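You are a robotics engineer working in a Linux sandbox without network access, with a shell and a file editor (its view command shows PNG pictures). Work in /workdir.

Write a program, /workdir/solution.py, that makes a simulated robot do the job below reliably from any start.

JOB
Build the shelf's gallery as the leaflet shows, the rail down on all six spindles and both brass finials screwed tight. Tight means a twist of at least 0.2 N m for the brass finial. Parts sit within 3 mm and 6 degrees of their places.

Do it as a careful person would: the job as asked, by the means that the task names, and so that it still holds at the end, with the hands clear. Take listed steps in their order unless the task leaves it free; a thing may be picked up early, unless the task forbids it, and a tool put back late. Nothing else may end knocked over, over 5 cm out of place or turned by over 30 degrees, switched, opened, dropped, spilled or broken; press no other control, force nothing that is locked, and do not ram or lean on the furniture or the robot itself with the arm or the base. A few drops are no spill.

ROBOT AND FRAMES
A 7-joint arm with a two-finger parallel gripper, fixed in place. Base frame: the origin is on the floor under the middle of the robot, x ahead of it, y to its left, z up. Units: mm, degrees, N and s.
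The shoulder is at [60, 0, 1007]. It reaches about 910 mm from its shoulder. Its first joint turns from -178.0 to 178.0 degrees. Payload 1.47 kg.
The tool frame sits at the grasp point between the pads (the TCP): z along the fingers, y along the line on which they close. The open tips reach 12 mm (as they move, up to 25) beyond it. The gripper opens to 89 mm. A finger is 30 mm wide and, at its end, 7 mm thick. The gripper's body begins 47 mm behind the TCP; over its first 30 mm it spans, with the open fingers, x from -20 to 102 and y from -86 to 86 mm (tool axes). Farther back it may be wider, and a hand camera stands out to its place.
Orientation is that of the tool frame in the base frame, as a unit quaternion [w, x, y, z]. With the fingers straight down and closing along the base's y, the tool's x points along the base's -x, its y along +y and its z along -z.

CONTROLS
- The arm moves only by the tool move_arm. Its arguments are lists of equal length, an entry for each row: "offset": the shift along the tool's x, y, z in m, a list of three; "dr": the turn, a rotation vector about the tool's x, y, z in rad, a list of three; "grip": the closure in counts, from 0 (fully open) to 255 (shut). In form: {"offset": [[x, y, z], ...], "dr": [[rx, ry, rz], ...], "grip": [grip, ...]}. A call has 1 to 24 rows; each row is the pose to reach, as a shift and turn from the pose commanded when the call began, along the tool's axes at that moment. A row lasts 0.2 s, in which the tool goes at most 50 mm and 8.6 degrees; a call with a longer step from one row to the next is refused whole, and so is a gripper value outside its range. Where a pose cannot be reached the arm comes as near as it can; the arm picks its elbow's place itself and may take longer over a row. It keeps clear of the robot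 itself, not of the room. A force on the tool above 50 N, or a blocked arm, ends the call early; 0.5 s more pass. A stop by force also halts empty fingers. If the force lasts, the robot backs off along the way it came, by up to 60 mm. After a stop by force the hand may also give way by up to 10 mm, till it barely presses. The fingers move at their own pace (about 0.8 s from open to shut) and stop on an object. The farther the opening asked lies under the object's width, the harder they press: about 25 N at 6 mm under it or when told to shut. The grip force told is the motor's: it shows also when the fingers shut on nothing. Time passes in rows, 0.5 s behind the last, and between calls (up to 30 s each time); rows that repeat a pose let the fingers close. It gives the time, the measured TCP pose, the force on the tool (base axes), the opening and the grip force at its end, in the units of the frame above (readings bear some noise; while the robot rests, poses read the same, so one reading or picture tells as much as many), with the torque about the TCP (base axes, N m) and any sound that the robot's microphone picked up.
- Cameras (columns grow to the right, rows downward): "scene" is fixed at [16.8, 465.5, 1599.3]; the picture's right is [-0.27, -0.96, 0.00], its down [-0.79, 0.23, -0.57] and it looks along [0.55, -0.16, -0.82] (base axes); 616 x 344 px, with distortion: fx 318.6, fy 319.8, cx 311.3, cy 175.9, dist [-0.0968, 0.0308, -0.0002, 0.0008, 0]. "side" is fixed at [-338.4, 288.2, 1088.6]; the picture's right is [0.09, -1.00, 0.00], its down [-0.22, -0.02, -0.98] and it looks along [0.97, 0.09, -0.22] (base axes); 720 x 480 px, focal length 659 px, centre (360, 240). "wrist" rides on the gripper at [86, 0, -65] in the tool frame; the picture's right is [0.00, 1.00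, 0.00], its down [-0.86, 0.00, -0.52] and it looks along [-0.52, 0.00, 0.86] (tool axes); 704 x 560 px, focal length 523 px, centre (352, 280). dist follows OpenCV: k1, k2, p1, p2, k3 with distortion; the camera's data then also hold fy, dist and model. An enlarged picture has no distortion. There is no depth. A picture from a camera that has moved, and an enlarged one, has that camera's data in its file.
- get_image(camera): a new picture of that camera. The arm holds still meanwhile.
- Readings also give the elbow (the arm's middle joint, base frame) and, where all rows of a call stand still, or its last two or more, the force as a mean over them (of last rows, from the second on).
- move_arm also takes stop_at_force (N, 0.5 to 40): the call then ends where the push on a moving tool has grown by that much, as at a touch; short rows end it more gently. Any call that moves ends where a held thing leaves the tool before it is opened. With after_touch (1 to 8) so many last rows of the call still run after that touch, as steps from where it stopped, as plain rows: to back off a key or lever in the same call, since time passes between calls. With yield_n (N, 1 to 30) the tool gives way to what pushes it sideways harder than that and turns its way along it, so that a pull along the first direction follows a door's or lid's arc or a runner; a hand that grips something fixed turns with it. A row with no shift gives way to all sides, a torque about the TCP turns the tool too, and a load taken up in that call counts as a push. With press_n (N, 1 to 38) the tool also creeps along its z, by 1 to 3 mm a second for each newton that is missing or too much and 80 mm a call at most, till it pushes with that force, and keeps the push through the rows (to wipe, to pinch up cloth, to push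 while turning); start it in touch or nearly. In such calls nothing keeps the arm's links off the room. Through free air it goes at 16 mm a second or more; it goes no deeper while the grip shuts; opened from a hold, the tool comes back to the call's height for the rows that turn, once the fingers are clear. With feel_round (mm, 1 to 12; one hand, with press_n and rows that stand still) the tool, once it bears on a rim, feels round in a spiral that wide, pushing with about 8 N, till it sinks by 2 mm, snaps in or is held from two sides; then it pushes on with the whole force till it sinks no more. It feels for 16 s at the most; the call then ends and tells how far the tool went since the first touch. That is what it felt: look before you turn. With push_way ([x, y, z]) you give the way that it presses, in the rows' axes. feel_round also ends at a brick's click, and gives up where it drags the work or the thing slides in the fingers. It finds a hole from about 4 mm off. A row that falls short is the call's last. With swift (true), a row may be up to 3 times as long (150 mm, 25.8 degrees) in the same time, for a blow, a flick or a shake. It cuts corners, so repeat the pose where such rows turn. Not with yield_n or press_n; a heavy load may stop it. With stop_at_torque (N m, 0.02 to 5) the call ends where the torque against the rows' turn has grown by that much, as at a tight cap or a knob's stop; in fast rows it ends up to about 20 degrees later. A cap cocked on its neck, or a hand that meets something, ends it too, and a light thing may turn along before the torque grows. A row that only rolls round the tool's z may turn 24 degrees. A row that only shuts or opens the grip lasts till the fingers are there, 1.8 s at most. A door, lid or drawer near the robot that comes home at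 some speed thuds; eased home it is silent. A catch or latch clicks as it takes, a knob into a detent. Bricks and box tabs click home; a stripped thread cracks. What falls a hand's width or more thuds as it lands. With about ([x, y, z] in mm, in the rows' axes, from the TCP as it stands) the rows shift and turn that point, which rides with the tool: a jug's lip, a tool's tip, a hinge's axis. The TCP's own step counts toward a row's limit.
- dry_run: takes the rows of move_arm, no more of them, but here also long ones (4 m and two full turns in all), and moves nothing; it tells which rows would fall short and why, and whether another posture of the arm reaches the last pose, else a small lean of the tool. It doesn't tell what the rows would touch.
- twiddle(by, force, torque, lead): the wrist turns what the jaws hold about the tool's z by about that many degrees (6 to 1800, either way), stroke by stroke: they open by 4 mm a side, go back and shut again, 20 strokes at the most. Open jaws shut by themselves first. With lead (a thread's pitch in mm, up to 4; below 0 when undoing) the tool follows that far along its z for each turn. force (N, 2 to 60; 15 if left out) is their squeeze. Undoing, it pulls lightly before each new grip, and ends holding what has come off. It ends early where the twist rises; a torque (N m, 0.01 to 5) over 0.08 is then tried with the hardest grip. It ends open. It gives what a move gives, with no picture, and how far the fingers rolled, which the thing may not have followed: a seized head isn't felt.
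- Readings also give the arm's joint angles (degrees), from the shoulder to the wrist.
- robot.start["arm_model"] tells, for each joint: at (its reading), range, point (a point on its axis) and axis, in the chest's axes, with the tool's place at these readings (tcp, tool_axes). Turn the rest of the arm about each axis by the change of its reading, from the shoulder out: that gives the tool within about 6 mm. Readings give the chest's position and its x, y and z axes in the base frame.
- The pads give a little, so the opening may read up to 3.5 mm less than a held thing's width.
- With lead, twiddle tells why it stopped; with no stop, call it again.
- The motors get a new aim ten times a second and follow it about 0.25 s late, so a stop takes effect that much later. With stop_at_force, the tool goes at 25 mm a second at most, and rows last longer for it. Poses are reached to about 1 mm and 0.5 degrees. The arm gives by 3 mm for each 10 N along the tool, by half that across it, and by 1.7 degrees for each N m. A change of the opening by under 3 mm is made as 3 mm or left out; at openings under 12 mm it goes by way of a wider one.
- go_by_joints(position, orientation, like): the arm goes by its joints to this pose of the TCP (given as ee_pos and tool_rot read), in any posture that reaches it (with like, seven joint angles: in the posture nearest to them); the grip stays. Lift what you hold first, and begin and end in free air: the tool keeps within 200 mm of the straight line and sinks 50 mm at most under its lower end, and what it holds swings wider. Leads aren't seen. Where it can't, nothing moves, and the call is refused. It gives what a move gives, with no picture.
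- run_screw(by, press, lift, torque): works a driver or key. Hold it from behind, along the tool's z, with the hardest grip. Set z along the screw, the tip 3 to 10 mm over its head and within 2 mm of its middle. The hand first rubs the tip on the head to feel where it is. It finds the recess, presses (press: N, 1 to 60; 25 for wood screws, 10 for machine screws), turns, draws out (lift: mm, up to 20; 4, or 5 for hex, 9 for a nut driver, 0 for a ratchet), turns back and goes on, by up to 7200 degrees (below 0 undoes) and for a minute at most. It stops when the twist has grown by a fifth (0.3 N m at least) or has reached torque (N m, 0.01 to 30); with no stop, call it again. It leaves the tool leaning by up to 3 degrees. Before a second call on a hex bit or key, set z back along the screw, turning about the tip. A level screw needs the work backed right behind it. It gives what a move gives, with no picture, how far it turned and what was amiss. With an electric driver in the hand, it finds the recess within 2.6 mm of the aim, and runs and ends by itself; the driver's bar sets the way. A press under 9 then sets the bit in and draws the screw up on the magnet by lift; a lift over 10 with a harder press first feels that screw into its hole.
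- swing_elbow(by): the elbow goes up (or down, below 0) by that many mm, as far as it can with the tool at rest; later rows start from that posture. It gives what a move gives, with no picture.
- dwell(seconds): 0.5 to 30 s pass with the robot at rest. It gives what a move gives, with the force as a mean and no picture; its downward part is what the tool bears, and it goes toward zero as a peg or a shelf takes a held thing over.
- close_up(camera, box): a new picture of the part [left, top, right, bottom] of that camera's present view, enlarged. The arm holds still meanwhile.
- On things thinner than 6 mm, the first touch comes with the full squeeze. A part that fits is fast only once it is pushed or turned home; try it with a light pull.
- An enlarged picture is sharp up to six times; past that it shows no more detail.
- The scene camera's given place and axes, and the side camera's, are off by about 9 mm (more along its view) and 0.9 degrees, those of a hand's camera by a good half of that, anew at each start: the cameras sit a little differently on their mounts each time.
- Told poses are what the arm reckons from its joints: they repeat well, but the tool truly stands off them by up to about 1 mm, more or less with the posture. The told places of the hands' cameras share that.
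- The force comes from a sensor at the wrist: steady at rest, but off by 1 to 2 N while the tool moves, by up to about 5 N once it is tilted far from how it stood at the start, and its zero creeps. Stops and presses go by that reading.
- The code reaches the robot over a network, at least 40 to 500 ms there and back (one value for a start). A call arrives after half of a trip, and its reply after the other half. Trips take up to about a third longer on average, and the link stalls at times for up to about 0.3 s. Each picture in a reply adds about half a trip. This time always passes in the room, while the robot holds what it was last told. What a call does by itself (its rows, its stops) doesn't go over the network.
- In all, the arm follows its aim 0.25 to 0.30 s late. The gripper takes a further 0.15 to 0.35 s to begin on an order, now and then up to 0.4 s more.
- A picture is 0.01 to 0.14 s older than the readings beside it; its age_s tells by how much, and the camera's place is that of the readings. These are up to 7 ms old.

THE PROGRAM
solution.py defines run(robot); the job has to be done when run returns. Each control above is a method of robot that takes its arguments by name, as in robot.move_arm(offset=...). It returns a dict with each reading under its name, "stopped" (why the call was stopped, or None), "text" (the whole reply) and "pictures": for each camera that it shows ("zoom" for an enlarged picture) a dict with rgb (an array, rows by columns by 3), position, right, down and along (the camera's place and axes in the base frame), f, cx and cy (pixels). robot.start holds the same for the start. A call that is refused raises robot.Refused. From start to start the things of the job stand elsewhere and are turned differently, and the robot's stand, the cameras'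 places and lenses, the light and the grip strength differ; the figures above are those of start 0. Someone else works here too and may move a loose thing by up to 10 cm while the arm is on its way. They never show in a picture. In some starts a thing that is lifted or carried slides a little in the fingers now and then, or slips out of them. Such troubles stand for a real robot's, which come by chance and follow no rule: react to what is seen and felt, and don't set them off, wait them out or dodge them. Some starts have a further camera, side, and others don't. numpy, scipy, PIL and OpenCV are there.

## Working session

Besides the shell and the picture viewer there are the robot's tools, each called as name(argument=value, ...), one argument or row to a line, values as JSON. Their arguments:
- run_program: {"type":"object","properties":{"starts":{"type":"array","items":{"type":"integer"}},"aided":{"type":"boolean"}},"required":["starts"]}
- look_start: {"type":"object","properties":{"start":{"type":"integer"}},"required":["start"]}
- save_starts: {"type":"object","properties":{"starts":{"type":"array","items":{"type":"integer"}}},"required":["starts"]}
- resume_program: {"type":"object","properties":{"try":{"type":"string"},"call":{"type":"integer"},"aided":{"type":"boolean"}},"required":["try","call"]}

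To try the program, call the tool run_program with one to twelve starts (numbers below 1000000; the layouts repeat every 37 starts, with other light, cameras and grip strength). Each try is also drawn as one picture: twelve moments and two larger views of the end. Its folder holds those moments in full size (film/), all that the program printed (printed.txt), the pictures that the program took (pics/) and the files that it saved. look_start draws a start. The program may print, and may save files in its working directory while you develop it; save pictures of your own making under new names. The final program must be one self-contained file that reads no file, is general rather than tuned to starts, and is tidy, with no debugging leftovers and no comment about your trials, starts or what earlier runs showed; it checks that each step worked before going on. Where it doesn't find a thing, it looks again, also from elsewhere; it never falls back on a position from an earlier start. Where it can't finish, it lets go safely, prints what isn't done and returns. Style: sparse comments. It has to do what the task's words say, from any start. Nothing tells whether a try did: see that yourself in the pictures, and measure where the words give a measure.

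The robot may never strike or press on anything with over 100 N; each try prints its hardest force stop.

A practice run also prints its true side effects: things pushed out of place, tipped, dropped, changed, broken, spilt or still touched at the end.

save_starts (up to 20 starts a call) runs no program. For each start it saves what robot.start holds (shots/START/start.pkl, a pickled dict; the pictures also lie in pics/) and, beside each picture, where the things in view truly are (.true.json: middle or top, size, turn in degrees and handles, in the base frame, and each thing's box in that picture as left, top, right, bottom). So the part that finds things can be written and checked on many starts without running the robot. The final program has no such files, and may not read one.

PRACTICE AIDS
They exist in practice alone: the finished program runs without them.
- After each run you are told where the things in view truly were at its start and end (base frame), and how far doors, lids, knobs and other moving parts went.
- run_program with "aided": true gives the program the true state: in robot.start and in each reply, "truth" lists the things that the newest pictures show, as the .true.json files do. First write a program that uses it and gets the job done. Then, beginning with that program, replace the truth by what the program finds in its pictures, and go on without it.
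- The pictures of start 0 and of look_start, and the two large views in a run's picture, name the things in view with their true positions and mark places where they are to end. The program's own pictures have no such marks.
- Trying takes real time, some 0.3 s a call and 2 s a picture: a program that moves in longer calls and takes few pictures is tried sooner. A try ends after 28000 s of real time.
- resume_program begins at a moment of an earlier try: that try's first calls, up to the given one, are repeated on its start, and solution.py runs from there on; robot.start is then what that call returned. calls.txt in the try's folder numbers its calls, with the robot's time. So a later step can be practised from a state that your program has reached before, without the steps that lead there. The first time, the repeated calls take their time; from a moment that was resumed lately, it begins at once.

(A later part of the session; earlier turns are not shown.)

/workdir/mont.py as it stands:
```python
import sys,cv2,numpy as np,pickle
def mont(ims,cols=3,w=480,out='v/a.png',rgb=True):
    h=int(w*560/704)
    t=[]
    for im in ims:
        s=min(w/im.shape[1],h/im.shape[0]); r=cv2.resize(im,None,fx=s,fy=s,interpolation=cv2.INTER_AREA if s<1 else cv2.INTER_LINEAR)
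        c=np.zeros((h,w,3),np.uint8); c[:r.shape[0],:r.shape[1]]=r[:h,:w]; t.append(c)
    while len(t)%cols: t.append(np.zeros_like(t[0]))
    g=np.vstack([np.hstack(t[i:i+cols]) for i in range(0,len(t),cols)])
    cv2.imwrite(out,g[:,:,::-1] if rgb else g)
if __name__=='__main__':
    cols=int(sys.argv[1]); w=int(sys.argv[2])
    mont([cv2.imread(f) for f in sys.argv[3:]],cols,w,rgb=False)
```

```bash
cd /workdir && W=175 ./lg 064_start2022 | sed -n 40,150p
```

```text
! set_down the arm was stopped: the held thing left the tool; the commanded pose is now the measured one
! restage the arm was stopped: the held thing left the tool; the commanded pose is now the measured one
! cap_next the arm was stopped: the held thing left the tool; the commanded pose is now the measured one
PRINT looking again: the arm was stopped: the held thing left the tool; the commanded pose is now the measured one
> put_away
#397 2  p [396.5 377.5 890.1] F [ 0.7  0.5 -0.3] w 32.0 
#398 11 {'sf': 8} p [396.4 377.3 945.4] F [ 0.6  0.2 -0.4] w 32.0 
> survey
< track_shelf 0.74 share 0.74 d [ 5.   -0.16  0.42] r [ 0.    0.   -0.05] [400, 402, 404] 
standing finial -2.61 share 0.79 d [-0.09 -0.13 -2.61] r [-0.34 -0.37  0.  ] [400, 402, 404]
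< audit None seated [0, 1, 2, 3, 4, 5, 6, 7] railed True capped {0} 
< take_stock None table 740.0 rail None boards 3 leaflet True parts finial@[398.6 377.2 752.5]/90 9s
> cap_next
< inspect finial@[398.3 377.1 751.9]/92 share 0.74 d [-0.05 -0.03 -0.01] r [0.15 0.09 0.  ] [416, 418] 9s
< grasp (inf None)  
> restage finial@[398.3 377.1 751.9]/92 0
< grasp (inf None)  
< grasp (51.60 G(psi-90 lean2 x-6 z18 open30.8 w25))  
#419 2  p [398.5 407.  883.7] F [ 0.3  0.3 -0.5] w 32.0 
hover fit share 0.98 d [0.01 0.4  0.51] r [0.01 0.39 0.  ] [422]
#423 1  p [393.2 378.1 825.3] F [ 0.5  0.1 -0.5] w 32.0 
#424 17 {'sf': 4.0} p [393.2 378.6 769.8] F [ 0.6  0.  -0.5] w 32.0 
#425 2  p [393.3 378.5 770.9] F [ 0.5  0.2 -0.3] w 24.4 
#426 6  p [393.7 378.7 796.2] F [ 0.7  0.3 -1.5] w 24.4 
> set_down list12 True
route [24, 39, 39, 29] turn 155
< measure_hold False share 0.90 d [-0.04  0.05 -0.09] r 0.7 v430 
#431 1  p [385.2 394.4 800.5] F [ 0.6  0.3 -1.2] w 24.4 
#432 14 {'sf': 2.5} p [385.9 394.4 772. ] F [ 0.2 -0.1 -0.2] w 24.4 stopped in row 11: TOUCH
< land -0.74  11s
#433 2  p [385.9 394.4 772. ] F [ 0.3  0.2 -0.6] w 31.6 
#434 4  p [385.7 394.6 827.6] F [ 0.3  0.  -0.5] w 31.6 
< set_down finial@[384.5 393.6 752.3]/104  13s
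< restage finial@[384.5 393.6 752.3]/104  23s
< inspect finial@[391.4 396.2 752.5]/78 share 0.82 d [-0.04  0.01  0.  ] r [-0.01  0.08 -0.  ] [437, 439] 5s
< grasp (inf None)  
> restage finial@[391.4 396.2 752.5]/78 1
< grasp (114.19 G(psi-42 lean36 x-6 z18 open38.8 w25))  12s
#440 2  p [404.  370.3 884.1] F [ 0.5  0.2 -0.5] w 38.4 
hover fit share 0.89 d [ 0.17 -0.27  0.23] r [-0.25 -1.7  -0.  ] [443]
#444 1  p [386.4 393.2 825.5] F [ 0.4 -0.1 -0.6] w 38.4 
#445 17 {'sf': 4.0} p [386.6 393.1 770.8] F [ 0.3 -0.2 -0.7] w 38.4 
#446 2  p [386.6 393.1 770.9] F [ 0.4 -0.3 -0.4] w 24.4 
#447 6  p [386.1 393.6 797. ] F [ 0.7  0.2 -1. ] w 24.4 
> set_down list15 True
route [25, 119, 119, 29] turn 83
REFUSED go_by_joints it found no way there; nothing moved [ 39.22  10.08  -1.57 121.78  42.21  52.    70.  ] [391.34 380.42 891.84] [ 54.8  14.9  13.5 120.  119.4 -28.
REFUSED go_by_joints it found no way there; nothing moved [ 47.01  12.49   5.96 120.89  80.81  11.8  -10.95] [444.04 470.13 928.84] [ 54.8  14.9  13.5 120.  119.4 -28.
#449 3  p [414.1 420.5 903.8] F [ 0.6 -0.1 -1.1] w 24.4 
#450 2  p [433.1 441.9 915. ] F [ 0.3 -0.6 -1.9] w 24.4 
#451 2  p [442.9 458.5 923.2] F [ 0.5  0.1 -1.4] w 24.4 
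#452 2  p [444.5 468.1 928.3] F [ 0.8  0.1 -1.5] w 24.4 
#453 2  p [441.3 469.9 928.7] F [ 0.6  0.4 -1.3] w 24.4 
#454 2  p [432.2 462.8 923.9] F [ 0.4  0.1 -1.6] w 24.4 
#455 3  p [420.7 445.5 914.4] F [ 0.4  0.1 -1.3] w 24.4 
#456 3  p [406.3 418.2 903. ] F [ 0.4  0.2 -1.3] w 24.4 
#457 3  p [392.  379.8 891.8] F [ 0.5  0.5 -0.8] w 24.4 
#458 4  p [391.5 380.5 802. ] F [ 0.6  0.3 -0.7] w 24.4 
< measure_hold False share 0.74 d [-1.37  0.7  -0.38] r -0.2 v459 
#460 1  p [392.1 381.9 800. ] F [ 0.5  0.2 -1. ] w 24.4 
#461 14 {'sf': 2.5} p [391.4 382.2 772. ] F [0.7 0.5 0.2] w 24.4 stopped in row 11: TOUCH
< land -0.01  23s
#462 2  p [391.4 382.2 772. ] F [ 0.6  0.4 -0.3] w 31.6 
#463 4  p [391.9 382.  827.1] F [ 0.9  0.1 -0.4] w 31.6 
< set_down finial@[384.4 394.  759.9]/10  25s
< restage finial@[384.4 394.  759.9]/10  51s
! inspect no clear way for the arm
! cap_next no clear way for the arm
PRINT looking again: no clear way for the arm
> put_away
#464 11 {'sf': 8} p [392.2 382.3 882.5] F [ 0.5  0.7 -0.6] w 31.6 
> survey
< track_shelf 0 share 0.09 d [-0.54 -0.97 -0.15] r [ 0.    0.   -0.27] [467, 469, 471] 4s
< track_shelf 0 share 0.12 d [-0.12  1.94  0.05] r [ 0.    0.   -0.24] [467, 469, 471] 3s
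! survey the shelf is not to be found
PRINT looking again: the shelf is not to be found
> put_away
> survey
#493 dwell  {'seconds': 0.5} p [ 411.7  487.6 1087.4] F [ 0.5  0.1 -0.6] w 31.6 
< track_shelf 0 share 0.09 d [-0.01 -1.57 -0.08] r [0.   0.   0.12] [485, 487, 489] 4s
< track_shelf 0.66 share 0.66 d [3.09 0.08 0.22] r [ 0.    0.   -0.92] [485, 487, 489] 
standing finial -2.38 share 0.82 d [-0.15 -0.18 -2.38] r [ 0.74 -0.26 -0.  ] [485, 487, 489]
< audit None seated [0, 1, 2, 3, 4, 5, 6, 7] railed True capped {0} 
< take_stock None table 740.0 rail None boards 3 leaflet True parts finial@[386.3 391.  758.8]/1 9s
> cap_next
#500 dwell  {'seconds': 0.5} p [415.3 399.7 884.4] F [ 0.3  0.3 -0.3] w 31.6 
< inspect finial@[386.  391.2 757.9]/0 share 0.84 d [0.02 0.01 0.03] r [ 0.4  -0.12  0.  ] [501, 503] 12s
< grasp (12.18 G(psi0 lean0 x0 z16 open38.8 w25))  
#504 2  p [379.1 420.6 883.2] F [ 0.6  0.4 -0.2] w 38.7 
hover fit share 0.93 d [-0.03  0.17  0.63] r [-2.18  0.89  0.  ] [506]
#507 1  p [386.3 391.6 828.8] F [ 0.3  0.3 -0.5] w 38.7 
#508 16 {'sf': 4.0} p [385.9 391.5 774.5] F [ 0.3  0.5 -0.7] w 38.7 
#509 2  p [385.7 391.4 774.3] F [ 0.3  0.7 -0.6] w 24.8 
#510 6  p [385.8 391.2 800.5] F [ 0.5  0.2 -1.1] w 24.8 
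route [25, 69, 124, 124] turn 49
< measure_hold False share 0.86 d [ 0.76 -0.22 -2.27] r 2.0 v513 
< track_shelf 0.75 share 0.74 d [ 4.67 -0.62 -0.06] r [0.   0.   0.19] [513] 
#514 1  p [676.7 222.1 898.5] F [ 0.5  0.3 -1. ] w 24.8 
#515 12 {'sf': 3} p [676.2 222.6 874. ] F [ 0.1  0.2 -0.2] w 24.8 stopped in row 11: TOUCH
#516 10 {'press_n': 6, 'push_way': [0.03920171998400826, 0.006709306787013356, 0.9992087921664478], 'yield_n': 1} p [676.2 222.6 874. ] F [0.2 0.5 5.5] w 24.8 
#517 19 {'sf': 2.5} p [675.7 222.3 874. ] F [0.2 0.4 0.1] w 24.8 stopped in row 4: TOUCH
> screw 7
#518 twiddle  {'by': 1080, 'force': 15, 'torque': 0.3, 'lead': 1} p [673.3 220.3 871.1] F [ 0.4  0.  -0.5] w 37.6  mean force: [0.37, -0.37, -0.5] ft_torque: [0.01, 0.08, 
#519 twiddle  {'by': 1080, 'force': 15, 'torque': 0.3, 'lead': 1} p [673.2 219.9 868.6] F [ 0.2  0.3 -0.5] w 37.6  mean force: [0.22, 0.25, -0.51] ft_torque: [-0.04, 0.04,
#520 twiddle  {'by': 1080, 'force': 15, 'torque': 0.3, 'lead': 1} p [673.2 219.7 867.8] F [ 0.3  0.5 -0.4] w 37.6 the twist at the wrist rose to the torque asked for mean 
#521 4  p [673.4 219.4 922.4] F [ 0.1  0.4 -0.7] w 37.6 
< track_shelf 0.71 share 0.27 d [ 2.13  0.97 -1.6 ] r [ 0.    0.   -0.22] [523, 525] 
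standing finial -2.06 share 0.85 d [-0.24 -0.23 -2.06] r [-0.57  0.01  0.  ] [523, 525]
> put_away
PRINT the gallery is built
END calls 526 pics 45 real 538 cpu 74
```

```bash
cd /workdir && cat src/h_plan.py
```

```text
HOVER = 55
# Where a part's middle lies on the pads (across them, and back from the tips), and the cost of that.
PADS = [(0, 9, 0), (0, 6, 8), (6, 7, 6), (-6, 7, 6), (9, 5, 16), (-9, 5, 16), (11, 3.5, 30), (-11, 3.5, 30)]
PITCHES = [0] + [sign * deg for deg in (12, 22, 30, 36, 42, 48, 54, 60, 66, 76, 90, 105, 120, 131, 143, 154, 165, 176) for sign in (1, -1)]
SLIGHT_PITCHES = [deg for deg in PITCHES if abs(deg) < 70]
HEADINGS = [turn(UP, deg) for deg in range(0, 360, 15)]


def cheapest(options, rest, slack=8):
    """The best of (cost, option) pairs, where rest(option) gives the rest of the cost and a result."""
    best, least = None, math.inf
    for cost, option in sorted(options, key=lambda o: o[0]):
        if cost + slack >= least:
            break
        more, result = rest(option)
        if cost + more < least:
            best, least = result, cost + more
    return least, best


def way_up(tool):
    """The steepest direction in the plane of the pads."""
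    return unit(UP - (UP @ tool[:3, 1]) * tool[:3, 1])


def holding(kind, pitch, x=0, depth=9):
    """The pose in the tool of a turned part whose head leans toward the camera by pitch."""
    axis = turn([0, 1, 0], -pitch) @ -UP
    return pose(frame(axis, np.array([0.0, 1, 0])), [x, 0, tip_reach(2 * kind.radius) - depth])


def openings(width):
    return [min(width + spare, Arm.FULL) for spare in (14, 9, 6)]


def resting(kind, tilt, spot):
    return pose(turn([0, 1, 0], tilt), spot + kind.resting_height(abs(tilt)) * UP)


def plan_gap(rail, part):
    """How far a part is from a rail, seen from above."""
    return cdist(apply(part.pose, part.kind.points)[:, :2], apply(rail, box_edges(RAIL, 3))[:, :2]).min()


class Grasp:
    """The tool's pose on a thing, the opening to come with, the thing's pose in the tool, its width there and the opening to ask."""

    def __init__(self, tool, opening, hold, width, shut=0):
        self.tool, self.opening, self.hold, self.width, self.shut = tool, opening, hold, width, shut


class Planner:
    """Chooses how to take things and set them down so that the hand stays clear and within reach."""

    def __init__(self, scene):
        self.scene, self.arm, self.space = scene, scene.arm, scene.space
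        self.failed = []

    def mistrust(self, tool):
        """The cost of poses like those that have failed."""
        return sum(35 * (norm(flat(T[:3, 3] - tool[:3, 3])) < 35 and abs(T[:3, 1] @ tool[:3, 1]) > 0.9) for T in self.failed)

    def passage(self, tool, openings, skip=(), rise=HOVER):
        """The cost of coming down to a pose, and the best of the openings for it."""
        poses = [shifted(tool, d * way_up(tool)) for d in np.linspace(0, rise, int(rise / 14) + 1)]
        clear, best = 0.8, None
        for opening in openings:
            least = math.inf
            for T in poses:
                least = min(least, self.space.hand_clearance(T, opening, skip))
                if least < clear:
                    break
            else:
                clear, best = least + 0.3, opening
            if least < -6 or clear > 4:
                break
        q = best and self.arm.posture(tool)[0]
        if q is None or self.space.arm_clearance(self.arm.model.frames(q)[0]) < 0:
            return math.inf, None
        return 10 * max(0, 3 - clear) + max(0, 7 - clear) + self.arm.reachable([poses[-1], tool]), best

    def lean_cost(self, tool):
        """A first guess at how awkward a pose is; endless if it is plainly impossible."""
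        lean = angle(tool[:3, 2], -UP)
        wrist = norm(apply(tool, [0, 0, -247]) - self.arm.model.shoulder)
        if lean > 80 or wrist > 700:
            return math.inf
        swing = angle(flat(tool[:3, 0]), flat(tool[:3, 3] - self.arm.model.shoulder))
        return 0.3 * lean + 0.05 * swing + 0.3 * max(0, wrist - 630) + 0.6 * abs(90 - angle(tool[:3, 1], UP))

    def setting(self, hold, targets, width, skip=(), rise=HOVER, free=True):
        """The cost and the best pose for a held thing; targets are (cost, pose), and may be free to turn about the vertical."""
        options = []
        for cost, target in targets:
            if self.arm.lowest(target @ inv(hold), width + 7) > self.space.table:
                outward = unit(flat(target[:3, 3] - self.arm.model.shoulder))
                for R in HEADINGS if free else HEADINGS[:1]:
                    T = turned(target, R, target[:3, 3])
                    # A lying part is easiest to stand up with its head toward the robot.
                    awry = 30 * free * (T[:3, 2] @ outward + norm(T[:2, 2]))
                    tool = T @ inv(hold)
                    options.append((cost + awry + self.lean_cost(tool) + self.mistrust(tool), T))
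        return cheapest([o for o in options if o[0] < math.inf],
                        lambda T: (self.passage(T @ inv(hold), [width + 7], skip, rise)[0], T))

    def grasp(self, part, targets, pitches, rise=HOVER, skews=(0,), pads=PADS):
        """The cost and the best grasp of a turned part for bringing it to one of the targets."""
        kind, standing, rail = part.kind, abs(part.axis[2]) > 0.94, self.scene.rail
        if rail is not None and plan_gap(rail, part) < 2 and apply(rail, RAIL)[:, 2].min() > part.centre[2]:
            return math.inf, None
        girth, length = 2 * kind.radius, np.ptp(kind.whole[0]) + 1
        # With its head toward the camera, a part's lean in the fingers is hard to measure.
        holds = [(cost + 0.35 * min(abs(pitch), 66) + 10 * (30 < pitch < 66), holding(kind, pitch, x, depth))
                 for pitch in pitches for x, depth, cost in pads]
        leans = range(0, 180, 15) if standing else (0, 8, -8, 16, -16, 24, -24)
        options = []
        for axis in [part.axis] if standing or not kind.reversible else [part.axis, -part.axis]:
            level = frame(axis, across(axis) if standing else np.cross(UP, axis))
            for roll, skew in [(deg + half, skew) for skew in skews for deg in ((0,) if skew else leans) for half in (0, 180)]:
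                T = pose(level @ turn(UP, roll), part.centre)
                askew = turned(T, turn(UP, skew), part.centre)
                for i, (cost, hold) in enumerate(holds):
                    # Taken end to end, the fingers stay wide and their tips reach less far.
                    tool = nudged(askew @ inv(hold), [0, 0, (skew == 90) * (tip_reach(girth) - tip_reach(length))])
                    if tool[2, 2] < -0.3:
                        options.append((cost + 40 * bool(skew) + self.lean_cost(tool) + self.mistrust(tool), (tool, T, (i, skew))))
        settings = {}

        def rest(option):
            tool, T, key = option
            width, shut = length if key[1] else girth, (length - 8) * (key[1] == 90)
            if settings.get(key) == math.inf or self.arm.lowest(tool, shut or girth) < self.space.table + 0.8:
                return math.inf, None
            if key[1] and any(self.space.hand_clearance(tool, w, [part]) < 0.5 for w in np.arange(shut or girth, width, 14)):
                return math.inf, None
            cost, opening = self.passage(tool, openings(width))
            if cost < math.inf and key not in settings:
                settings[key] = self.setting(inv(tool) @ T, targets, width, [part], rise)[0]
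            return cost + settings.get(key, 0), Grasp(tool, opening, inv(tool) @ T, width, shut)

        return cheapest([o for o in options if o[0] < math.inf], rest, 20)

    def rail_grasp(self, targets, rough=False):
        """The cost and the best grasp of the rail for bringing it to one of the targets; a rough one may be far out, shallow or askew."""
        options = []
        offsets = (0, 25, -25, 55, -55) + (95, -95, 135, -135, 175, -175) * rough
        grips = np.vstack([box((0, 90, 180, 270), [0], (0, 180)), box((0, 180), (12, -12, 17, -17, 23, -23, 30, -30), (0, 180))])
        for roll, skew, half in grips[rough | (grips[:, 1] == 0)]:
            R = turn([1, 0, 0], roll + skew)
            _, y, z = (RAIL @ R.T).T
            width, top = np.ptp(y), z[np.abs(y) > y.max() - 0.1].max()
            for x, depth, _ in box(offsets, (14, 11, 8) + (6, 4.5, 3.5) * rough, [0]):
                hold = pose(turn([0, 1, 0], 180) @ turn(UP, half) @ R, [x, 0, tip_reach(width) - depth + top])
                tool = self.scene.rail @ inv(hold)
                if tool[2, 2] < -0.55:
                    cost = (300 + 7 * abs(x)) / depth + 200 * (abs(x) > 55) + 40 * bool(skew)
                    options.append((cost + self.lean_cost(tool) + self.mistrust(tool), (tool, hold, width)))

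        def rest(option):
            tool, hold, width = option
            cost, opening = self.passage(tool, openings(width))
            if cost < math.inf:
                cost += self.setting(hold, targets, width, ['rail'], free=False)[0]
            return cost, Grasp(tool, opening, hold, width)

        return cheapest([o for o in options if o[0] < math.inf], rest)

    def either_end(self, targets, rail):
        """The rail's targets both ways round, with the cost of turning it that far."""
        return [(cost + 0.6 * angle(T[:3, 0], rail[:3, 0]), T) for cost, target in targets for T in (target, slid(target, [0, 0, 0, 180]))]

    def beds(self, rail):
        """Where to set down a rail that lies badly: best so far over that it falls a quarter turn toward right side up."""
        scene = self.scene
        bars = [(abs(x) / 2, slid(T, [x, 0, BARS[0][:, 2].max(), 0])) for corners, T in scene.boards if corners is RAIL_BOARD for x in (0, 60, -60)]
        options, as_it_lies = [], 400 if rail[2, 3] < self.space.table + 20 else 900
        for sign in (1, -1):
            for cost, T in bars + [(25, slid(scene.shelf, [0, 55, 0, 0]))]:
                options += [(cost + more, T, sign * roll) for more, roll in ((0, 0), (60, 42), (90, 50), (as_it_lies, 90), (as_it_lies, 180))]
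            # From upside down, the lower finger needs room: between the bars, or beyond the shelf's edge.
            options += [(cost + 10 * (roll - 100), slid(T, [0, -8 * sign, 0, 0]), sign * roll) for cost, T in bars for roll in (110, 114, 117)]
            for x, y, deg in box((0, 80, -80), (SHELF[:, 1].min() + 22, SHELF[:, 1].max() - 22), (90, 70, 110, 50, 130)):
                options += [(15 * (roll - 100), slid(scene.shelf, [x, y, 0, deg]), sign * roll) for roll in (120, 123)]
        targets = []
        for cost, level, roll in options:
            if abs(roll) <= 90 * math.ceil((angle(rail[:3, 2], UP) - 20) / 90):
                R = turn([1, 0, 0], roll)
                T = pose(R, -(RAIL @ R.T)[:, 2].min() * UP)
                room = apply(T, box_edges(RAIL, 8)) * [1.02, 2.2, 1] + 3 * UP
                if self.space.load_clearance(apply(level, room), ['rail']) > 2:
                    targets.append((cost, level @ T))
        return self.either_end(targets, rail)

    def spots(self, near, skip=(), on_shelf=True, count=5):
        """Free places to set down a small part, each with a cost; the best lie well away from the table's edge."""
        scene, shoulder = self.scene, flat(self.arm.model.shoulder)
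        middle = bearing(scene.shelf[:3, 3] - shoulder)
        places = [shoulder + r * heading(middle + d) + self.space.table * UP for r in range(420, 691, 30) for d in range(-54, 55, 3)]
        places = [P for P in places if within(scene.top, P) > 50]
        if on_shelf:
            places += list(apply(scene.shelf, box(range(-160, 161, 40), [60], [0])))
        rated = []
        for P in places:
            solids = self.space.near(P, 130, skip)
            low = min([s.distance(P[None] + 5 * UP)[0] for s in solids if s.points[:, 2].max() > P[2] + 2], default=130)
            high = min([s.distance(P[None] + 40 * UP)[0] for s in solids if s.points[:, 2].max() > P[2] + 30], default=130)
            if low > 28:
                reach = 0.1 * abs(norm(flat(P) - shoulder) - 520) + 0.08 * norm(P - near) + 0.5 * (P[2] - self.space.table)
                brink = 0.5 * max(0, 180 - within(scene.top, P))
                rated.append((0.3 * max(0, 110 - high) + 0.4 * max(0, 55 - low) + reach + brink, P))
        chosen = []
        for cost, P in sorted(rated, key=lambda r: r[0]):
            if len(chosen) < count and all(norm(P - Q) > 70 for _, Q in chosen):
                chosen.append((cost, P))
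        return [(cost - chosen[0][0], P) for cost, P in chosen]

    def lying_spots(self, part):
        """Places for a lying part; the best leave room for a hand that leans over it from the robot's side."""
        rated = []
        for cost, P in self.spots(part.centre, [part], on_shelf=part.kind is not FINIAL, count=10):
            tools = [downward(P + 33 * UP, bearing(P - self.arm.model.shoulder) + swing, 40) for swing in (0, 35, -35)]
            rated.append((cost + 40 * sum(self.passage(T, [40], [part])[1] is None for T in tools), P))
        rated.sort(key=lambda r: r[0])
        return [(cost - rated[0][0], P) for cost, P in rated[:2]]


class RodSearch:
    """How likely it is that the rail fits the rods at each shift and turn from where the pictures put it."""
    CATCH = 1.4

    def __init__(self):
        spans = np.arange(-7, 7.1, 0.5), np.arange(-5, 5.1, 0.5), [0], np.arange(-1, 1.01, 0.1)
        self.moves = np.stack(np.meshgrid(*spans, indexing='ij'), -1).reshape(len(spans[0]), len(spans[1]), -1, 4)
        self.ends = self.moves[..., None, :2] + np.radians(self.moves[..., None, 3:]) * SLOTS[::7, 1::-1]
        self.odds = (1 + np.sum((self.moves / [3, 3, 1, 0.5]) ** 2, -1)) ** -3

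    def guess(self):
        return self.moves.reshape(-1, 4)[np.argmax(gaussian_filter(self.odds, 1.4, mode='constant'))]

    def learn(self, rail, missed):
        """Takes in a pose in which the rail did not go down, and which of its ends were felt to miss."""
        off = np.linalg.norm(self.ends - (apply(rail, SLOTS[::7]) - SLOTS[::7])[:, :2], axis=-1)
        passing = 0.05 + 0.9 * ramp(-off, -self.CATCH - 0.5, -self.CATCH + 0.5)
        self.odds = self.odds * (np.where(missed, 1 - passing, passing).prod(-1) if any(missed) else 1 - passing.prod(-1))
```

```bash
cd /workdir && ls runs/064_start2022 runs/064_start2022/film runs/064_start2022/pics | head -100; sed -n 415,470p runs/064_start2022/calls.txt | cut -c1-260
```

```text
runs/064_start2022:
calls.txt
film
film.png
log.txt
pics
pics.pkl
printed.txt
solution.py

runs/064_start2022/film:
00_0s.png
01_40s.png
02_107s.png
03_142s.png
04_202s.png
05_282s.png
06_405s.png
07_569s.png
08_864s.png
09_1011s.png
10_1187s.png
11_1399s.png

runs/064_start2022/pics:
406_wrist.json
406_wrist.png
410_wrist.json
410_wrist.png
417_wrist.json
417_wrist.png
425_wrist.json
425_wrist.png
432_wrist.json
432_wrist.png
434_wrist.json
434_wrist.png
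439_wrist.json
439_wrist.png
449_wrist.json
449_wrist.png
451_wrist.json
451_wrist.png
453_wrist.json
453_wrist.png
455_wrist.json
455_wrist.png
457_wrist.json
457_wrist.png
459_wrist.json
459_wrist.png
461_wrist.json
461_wrist.png
463_wrist.json
463_wrist.png
466_wrist.json
466_wrist.png
468_wrist.json
468_wrist.png
472_wrist.json
472_wrist.png
480_wrist.json
480_wrist.png
487_wrist.json
487_wrist.png
489_wrist.json
489_wrist.png
494_wrist.json
494_wrist.png
512_wrist.json
512_wrist.png
520_wrist.json
520_wrist.png
523_wrist.json
523_wrist.png
525_wrist.json
525_wrist.png
527_wrist.json
527_wrist.png
529_wrist.json
529_wrist.png
531_wrist.json
531_wrist.png
533_wrist.json
533_wrist.png
535_wrist.json
535_wrist.png
537_wrist.json
537_wrist.png
539_wrist.json
539_wrist.png
541_wrist.json
541_wrist.png
543_wrist.json
543_wrist.png
545_wrist.json
545_wrist.png
548_wrist.json
548_wrist.png
550_wrist.json
415 1011.0 s go_by_joints
416 1011.2 s get_image
417 1014.5 s go_by_joints
418 1014.8 s get_image
419 1018.5 s move_arm
420 1021.6 s go_by_joints
421 1022.9 s go_by_joints
422 1023.1 s get_image
423 1024.3 s move_arm
424 1028.5 s move_arm
425 1030.3 s move_arm
426 1032.3 s move_arm
427 1033.8 s go_by_joints
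428 1037.8 s go_by_joints
429 1038.8 s go_by_joints
430 1039.1 s get_image
431 1040.8 s move_arm
432 1043.8 s move_arm
433 1045.4 s move_arm
434 1047.2 s move_arm
435 1048.5 s go_by_joints
436 1049.9 s go_by_joints
437 1050.2 s get_image
438 1052.9 s go_by_joints
439 1053.2 s get_image
440 1068.6 s move_arm
441 1073.6 s go_by_joints
442 1075.5 s go_by_joints
443 1075.8 s get_image
444 1076.9 s move_arm
445 1081.2 s move_arm
446 1082.7 s move_arm
447 1084.7 s move_arm
448 1088.3 s go_by_joints
449 1090.2 s move_arm
450 1091.4 s move_arm
451 1093.4 s move_arm
452 1094.8 s move_arm
453 1096.1 s move_arm
454 1097.4 s move_arm
455 1099.6 s move_arm
456 1101.1 s move_arm
457 1102.5 s move_arm
458 1104.0 s move_arm
459 1104.3 s get_image
460 1105.9 s move_arm
461 1108.8 s move_arm
462 1110.5 s move_arm
463 1112.1 s move_arm
464 1115.2 s move_arm
465 1119.6 s go_by_joints
466 1122.3 s go_by_joints
467 1122.5 s get_image
468 1124.9 s go_by_joints
469 1125.2 s get_image
470 1126.8 s go_by_joints
```

```bash
cd /workdir && cat src/d_space.py src/e_arm.py
```

```text
def hand_boxes(opening):
    """The hand as boxes in tool axes, one side of its mirror plane: lows and highs."""
    y, z = opening / 2, tip_reach(opening)
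    boxes = np.array([
        (-15.2, y, z - 42, 15.2, y + 7, z), (-8.5, y, z - 42, 8.5, y + 14, z - 7),
        (-16, y, z - 72, 16, y + 21, z - 38), (-13, y, z - 90, 13, y + 37, z - 51), (-10, y, z - 100, 10, y + 54, z - 62),
        (-29, -55, -80, 29, 55, -45), (-36, -56, -115, 36, 56, -80), (-44, -54, -190, 44, 54, -115),
        (-64, -22, -133, -30, 22, -82), (70, -25, -111, 119, 25, -59), (30, -13, -145, 92, 13, -88)])
    return boxes[:, :3], boxes[:, 3:]


@lru_cache(64)
def hand_corners(opening):
    low, high = hand_boxes(opening)
    corners = np.concatenate([np.where(k, high, low) for k in box((0, 1), (0, 1), (0, 1))])
    return np.vstack([corners, corners * [1, -1, 1]])


def box_distance(points, low, high):
    d = np.maximum(low - points, points - high)
    return np.linalg.norm(np.maximum(d, 0), axis=-1) + np.minimum(d.max(-1), 0)


def box_edges(corners, step):
    low, high = corners.min(0), corners.max(0)
    spans = [np.linspace(a, b, int((b - a) / step) + 2) for a, b in zip(low, high)]
    return np.vstack([box(*[spans[k] if k == axis else (low[k], high[k]) for k in range(3)]) for axis in range(3)])


class Solid:
    """An obstacle: a box, given by its corners, or else points on its outside."""

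    def __init__(self, T, points):
        self.bounds = (points.min(0), points.max(0)) if len(points) == 8 else None
        self.points = apply(T, box_edges(points, 5) if self.bounds else points)
        self.back = inv(T)
        self.middle = (self.points.min(0) + self.points.max(0)) / 2
        self.radius = np.linalg.norm(self.points - self.middle, axis=1).max()

    def distance(self, points):
        if self.bounds:
            return box_distance(apply(self.back, points), *self.bounds)
        return cdist(points, self.points).min(1)


class Space:
    """The table's height and the things on it, for keeping the arm clear."""

    def __init__(self, table):
        self.table = table
        self.solids = {}

    def near(self, P, reach, skip=()):
        return [s for name, s in self.solids.items() if name not in skip and norm(s.middle - P) < s.radius + reach]

    def hand_clearance(self, T, opening, skip=(), load=None):
        low, high = hand_boxes(opening)
        corners = apply(T, hand_corners(opening))
        least = corners[:, 2].min() - self.table
        solids = self.near(apply(T, [0, 0, -60]), 190, skip)
        if solids and least > -1:
            points = apply(inv(T), np.vstack([s.points for s in solids]))
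            points[:, 1] = np.abs(points[:, 1])
            points = points[np.all((points > low.min(0) - 30) & (points < high.max(0) + 30), 1)]
            least = min([least, box_distance(points[:, None], low, high).min(initial=30)]
                        + [s.distance(corners).min() for s in solids if s.bounds])
        if load is not None:
            # A long thing may tilt in the fingers.
            least = min(least, self.load_clearance(apply(T, load), skip, 0.12 * np.abs(load[:, 0])))
        return least

    def load_clearance(self, points, skip=(), slack=0):
        middle = points.mean(0)
        solids = self.near(middle, np.linalg.norm(points - middle, axis=1).max() + 50, skip)
        return min((d - slack).min() for d in [points[:, 2] - self.table] + [s.distance(points) for s in solids])

    def arm_clearance(self, frames):
        elbow, wrist, flange = frames[3, :3, 3], frames[5, :3, 3], apply(frames[6], [0, 0, -200])
        bend = wrist - 180 * frames[4, :3, 2]
        points = np.vstack([np.linspace(elbow, bend, 3), np.linspace(bend, wrist, 4), np.linspace(wrist, flange, 3)])
        boxes = [s for s in self.near(wrist, 400) if s.bounds]
        return min([points[:, 2].min() - self.table - 45] + [s.distance(points).min() for s in boxes]) - 62

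    def hidden(self, eye, points, skip=()):
        """Which of the points lie behind another thing, seen from eye."""
        out = np.zeros(len(points), bool)
        rays = unit(points - eye)
        far = np.linalg.norm(points - eye, axis=1)
        for s in self.near(points.mean(0), 200, skip):
            if not s.bounds:
                along = rays @ (s.points - eye).T
                off = np.sum((s.points - eye) ** 2, 1) - along ** 2
                out |= np.any((off < 9) & (along < far[:, None] - 3), 1)
            else:
                o, d = apply(s.back, eye), rays @ s.back[:3, :3].T + 1e-9
                a, b = (s.bounds[0] - o) / d, (s.bounds[1] - o) / d
                enter, leave = np.minimum(a, b).max(1), np.maximum(a, b).min(1)
                out |= (leave - enter > 2) & (enter < far - 4)
        return out


class Trouble(Exception):
    """A step didn't work; the caller looks again and retries."""


def downward(p, camera_bearing, tilt=0):
    """A tool pose with the fingers down and the camera toward a bearing; tilt raises the camera's side."""
    x = heading(camera_bearing)
    return pose(np.column_stack([x, np.cross(x, UP), -UP]) @ turn([0, 1, 0], tilt), p)


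class Arm:
    FULL = 88.8

    def __init__(self, robot, space):
        self.robot, self.space = robot, space
        self.model = Kinematics(robot.start)
        self.lens = Lens()
        self.load = None
        self.read(robot.start)
        self.aim = self.pose.copy()
        self.counts = self.counts_for(self.opening)

    def read(self, reply):
        w, x, y, z = reply['tool_rot']
        self.pose = pose(Rotation.from_quat([x, y, z, w]).as_matrix(), reply['ee_pos'])
        self.q = np.array(reply['joint angles'], float)
        self.opening = float(reply['width'])
        self.force, self.torque = np.array(reply['wrist_force']), np.array(reply['ft_torque'])
        self.stopped = reply.get('stopped') or ''

    def counts_for(self, opening):
        return int(np.clip(round((self.FULL - opening) / 0.3483), 0, 255))

    def look(self):
        return View(self.robot.get_image(camera='wrist')['pictures']['wrist'], self.lens, self.opening, self.load)

    def rows(self, poses, counts=None, **options):
        """Runs through the poses; returns whether the call ran to its end."""
        counts = counts or [self.counts] * len(poses)
        steps = [inv(self.aim) @ T for T in poses]
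        self.read(self.robot.move_arm(offset=[(D[:3, 3] / 1000).tolist() for D in steps],
                                      dr=[rotvec(D[:3, :3]).tolist() for D in steps], grip=counts, **options))
        self.counts = counts[-1]
        miss, twist = gap(self.pose, poses[-1])
        short = max(gap(self.aim, poses[-1])) > 0.01 and (miss > 2.5 + 0.35 * norm(self.force) or twist > 2 + 2 * norm(self.torque))
        if 'press_n' in options or 'yield_n' in options:
            self.settle()
        elif self.stopped or short:
            path = [self.aim] + list(poses)
            path = [blend(A, B, t) for A, B in zip(path, path[1:]) for t in np.linspace(0, 1, 21)]
            self.settle()
            nearest = min(path, key=lambda T: np.dot(gap(T, self.aim), (1, 1)))
            if np.dot(gap(nearest, self.aim), (1, 1)) < 2.5:
                self.aim = nearest
            self.stopped = self.stopped or 'fell short' * (miss > 6 or twist > 4)
        else:
            self.aim = poses[-1].copy()
        return not self.stopped

    def settle(self):
        """Takes the commanded pose from the readings, allowing for how far the arm gives."""
        z = self.pose[:3, 2]
        push = self.force if norm(self.force) > 3 else np.zeros(3)
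        self.aim = shifted(self.pose, -0.15 * (push + (push @ z) * z))

    def line(self, T, step=25, **options):
        distance, twist = gap(self.aim, T)
        n = max(1, math.ceil(distance / step), math.ceil(twist / 7))
        return self.follow([blend(self.aim, T, (i + 1) / n) for i in range(n)], **options)

    def follow(self, poses, **options):
        return all(self.rows(poses[i:i + 24], **options) for i in range(0, len(poses), 24))

    def touch(self, T, force=4.0, gently=10):
        """Goes toward T, slowly over the last millimetres; returns whether it met something on the way."""
        distance, twist = gap(self.aim, T)
        gently = min(gently, distance)
        left = np.concatenate([np.linspace(distance, gently, math.ceil((distance - gently) / 5) + 1)[1:],
                               np.linspace(gently, 0, max(math.ceil(gently / 1.5), math.ceil(twist / 7)) + 1)[1:]])
        if self.follow([blend(T, self.aim, d / max(distance, 1e-6)) for d in left], stop_at_force=force):
            return False
        if 'force' not in self.stopped:
            raise Trouble('the arm was stopped: ' + self.stopped)
        return True

    def go(self, T, step=25):
        if not self.line(T, step):
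            raise Trouble('the arm was stopped: ' + self.stopped)

    def press(self, **options):
        """Pushes down lightly and gives way sideways, so that a chamfer can guide what is held."""
        self.rows([self.aim] * 10, press_n=6, push_way=(-self.aim[2, :3]).tolist(), **(options or {'yield_n': 1}))

    def twiddle(self, by, **options):
        self.read(self.robot.twiddle(by=by, **options))
        self.settle()
        self.counts = self.counts_for(self.opening)

    def open_to(self, opening, **options):
        if self.counts != self.counts_for(opening):
            self.rows([self.aim] * 2, [self.counts_for(opening)] * 2, **options)

    def strain(self, q):
        """How awkward postures are."""
        q = np.atleast_2d(q)
        over = np.maximum(np.abs(q - [0, 20, 0, 95, 0, 55, 0]) - [95, 60, 40, 55, 70, 65, 125], 0)
        return 0.3 * np.abs(q[:, 2]) + 0.1 * np.abs(q[:, 4]) + over @ [4, 1, 1, 3, 1, 1.5, 1.5]

    def posture(self, T, near=None, fine=False):
        """The best posture for a pose and its cost, or None."""
        Q = self.model.postures(T, np.arange(-172, 173, 1.0 if fine else 4.0))
        Q = Q[(Q[:, 3] > 30) & (np.abs(Q[:, 2]) < 110) & (np.abs(Q[:, 4]) < 120) & (Q[:, 5] > -50)]
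        if not len(Q):
            return None, math.inf
        cost = self.strain(Q)
        rank = cost if near is None else 0.3 * cost + np.abs(Q - near).sum(1)
        return Q[np.argmin(rank)], cost[np.argmin(rank)]

    def reachable(self, poses):
        """The cost of passing through the poses in one posture."""
        q, worst = self.posture(poses[0])
        for T in poses[1:]:
            if q is None:
                break
            last, (q, cost) = q, self.posture(T, q)
            worst = math.inf if q is None or np.abs(q - last).max() > 50 else max(worst, cost)
        return worst

    def lowest(self, T, opening=None):
        """The height of the hand's lowest point: with the given opening, or as it is and with its load."""
        points = hand_corners(opening or self.opening)
        if opening is None and self.load is not None:
            points = np.vstack([points, self.load])
        return (points @ T[2, :3]).min() + T[2, 3]

    def raised(self, q, height):
        T = self.model.frames(q)[0, -1]
        rise = height - self.lowest(T)
        if rise < 5:
            return q
        for back in (0, 30, 70, 130):
            up, _ = self.posture(shifted(T, rise * UP - back * unit(flat(T[:3, 3] - self.model.shoulder))), q, True)
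            if up is not None:
                return up
        return q

    def room(self, a, b, margin, goal):
        """Whether the straight way in joint angles from a to b stays clear; less is asked near where the arm is, and near its goal."""
        distance, twist = gap(*self.model.frames(np.array([a, b]))[:, -1])
        n = int(distance / 15 + twist / (3 if self.load is not None else 7) + np.abs(a - b).max() / 10) + 2
        ends = [(T, self.space.hand_clearance(T, self.opening, load=self.load)) for T in self.model.frames(np.array([self.q, goal]))[:, -1]]
        for F in self.model.frames(np.linspace(a, b, n)):
            need = min([margin] + [clear - 2 + 0.2 * sum(gap(T, F[-1])) for T, clear in ends])
            if self.space.hand_clearance(F[-1], self.opening, load=self.load) < need or self.space.arm_clearance(F) < 0:
                return False
        return True

    def route(self, goal):
        ends = self.model.frames(np.array([self.q, goal]))[:, -1]
        if gap(*ends)[0] < 70 and np.abs(goal - self.q).max() < 50 and self.room(self.q, goal, 12, goal):
            return [goal]
        heights = (115, 150, 200, 290) if self.load is None else (28, 40, 55, 70, 85, 100, 120, 150, 200, 290)
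        stages = {}
        # The lowest way that is clear; a degree of lift at the shoulder raises its middle by about 15 mm.
        for height, lift in sorted(box(heights, (0, 3, 7, 15, 30), [0])[:, :2].tolist(), key=lambda o: o[0] + 16 * o[1]):
            if height not in stages:
                a, b = (self.raised(q, self.space.table + height) for q in (self.q, goal))
                stages[height] = [a, b] if self.room(self.q, a, 3, goal) and self.room(b, goal, 3, goal) else []
            way = stages[height]
            if way and lift:
                way = [way[0], np.mean(way, 0) - [0, lift, 0, 0, 0, lift, 0], way[1]]
            if way and all(self.room(a, b, 12, goal) for a, b in zip(way, way[1:])):
                return way + [goal]
        raise Trouble('no clear way for the arm')

    def by_joints(self, q, T=None):
        """Goes straight in joint angles to a posture; returns False if the robot declines."""
        T = self.model.frames(q)[0, -1] if T is None else T
        x, y, z, w = Rotation.from_matrix(T[:3, :3]).as_quat()
        try:
            self.read(self.robot.go_by_joints(position=T[:3, 3].tolist(), orientation=[w, x, y, z], like=q.tolist()))
        except self.robot.Refused:
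            return False
        self.aim = T.copy()
        reason = self.stopped
        if reason or gap(self.pose, T)[0] > 2.5:
            self.read(self.robot.dwell(seconds=0.5))
        if reason or gap(self.pose, T)[0] > 4:
            self.settle()
            raise Trouble('the arm was stopped: ' + (reason or 'fell short'))
        return True

    def leg(self, a, b, T=None):
        """Goes from posture a to b; where the joints can't, the tool takes the same way by rows."""
        if np.abs(self.q - a).max() < 10 or self.room(self.q, b, 12, b):
            if self.by_joints(b, T) or self.by_joints((self.q + b) / 2) and self.by_joints(b, T):
                return
            a = self.q
        way = list(self.model.frames(np.linspace(a, b, int(np.abs(b - a).max() / 20) + 2))[1:, -1])
        for P in way if T is None else way[:-1] + [T]:
            self.go(P)

    def rise(self, height):
        self.leg(self.q, self.raised(self.q, self.space.table + height))

    def travel(self, T):
        """Goes to a pose through free air, over the things on the table."""
        goal, _ = self.posture(T, fine=True)
        if goal is None:
            raise Trouble('out of reach')
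        last = self.q
        for q in self.route(goal)[:-1]:
            if np.abs(q - last).max() > 1 and np.abs(q - goal).max() > 1e-6:
                self.leg(last, q)
                last = q
        self.leg(last, goal, T)

    def aimed(self, P, distance, camera_bearing, tilt):
        """The tool pose from which the camera has P in the middle of its picture."""
        T = downward(np.zeros(3), camera_bearing, tilt)
        return shifted(T, P - apply(T @ CAMERA @ self.lens.mount, [0, -0.06 * distance, distance]))

    def viewpoint(self, points, distance, skip=(), apart=(), side=None):
        """A pose to see the points from: at an angle to the eyes in apart, or as near to a given side as may be."""
        P = points.mean(0)
        options = []
        for swing in range(-180, 180, 20):
            for tilt in (-20, -5, 10, 25, 40, 55, 65):
                for far in (distance, distance * 1.35):
                    T = self.aimed(P, far, bearing(self.aim[:3, 0]) + swing, tilt)
                    eye = apply(T, CAMERA[:3, 3])
                    cost = abs(angle(eye - P, UP) - 30) if side is None else 2 * angle(eye - P, side)
                    cost += 0.1 * abs(swing) + (far - distance) / 4 + sum(3 * max(0, 38 - angle(eye - P, e - P)) for e in apart)
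                    options.append((cost, T, eye))
        best, least = None, math.inf
        for cost, T, eye in sorted(options, key=lambda o: o[0]):
            if cost >= least:
                break
            cost += 0.5 * self.posture(T)[1]
            if cost < least and self.space.hand_clearance(T, self.opening, load=self.load) > 20:
                cost += 150 * self.space.hidden(eye, points, skip).mean()
                if cost < least:
                    best, least = T, cost
        if best is None:
            raise Trouble('no place to look from')
        return best
```

```bash
cd /workdir && python3 exp/fp.py 064_start2022 416 418 422 430 437 439 443 459 467 2>&1 | tail -3; cat exp/fp.py
```

```text
    print([os.path.basename(m[w]) for w in want])
                            ~^^^
KeyError: 416
# python3 exp/fp.py RUNDIR call call ... -> montage of the pictures of those get_image calls
import sys,glob,os,cv2
sys.path.insert(0,'.')
from mont import mont
d='runs/'+sys.argv[1]
calls=[l.split() for l in open(d+'/calls.txt') if l[0].isdigit()]
shots=[int(c[0]) for c in calls if c[3] in('get_image','close_up')]
pics=[p for p in sorted(glob.glob(d+'/pics/*.png')) if not os.path.basename(p).startswith('000')]
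print(len(shots),len(pics))
m=dict(zip(shots,pics))
want=[int(a) for a in sys.argv[2:]]
print([os.path.basename(m[w]) for w in want])
mont([cv2.imread(m[w]) for w in want],3,480,rgb=False)
```

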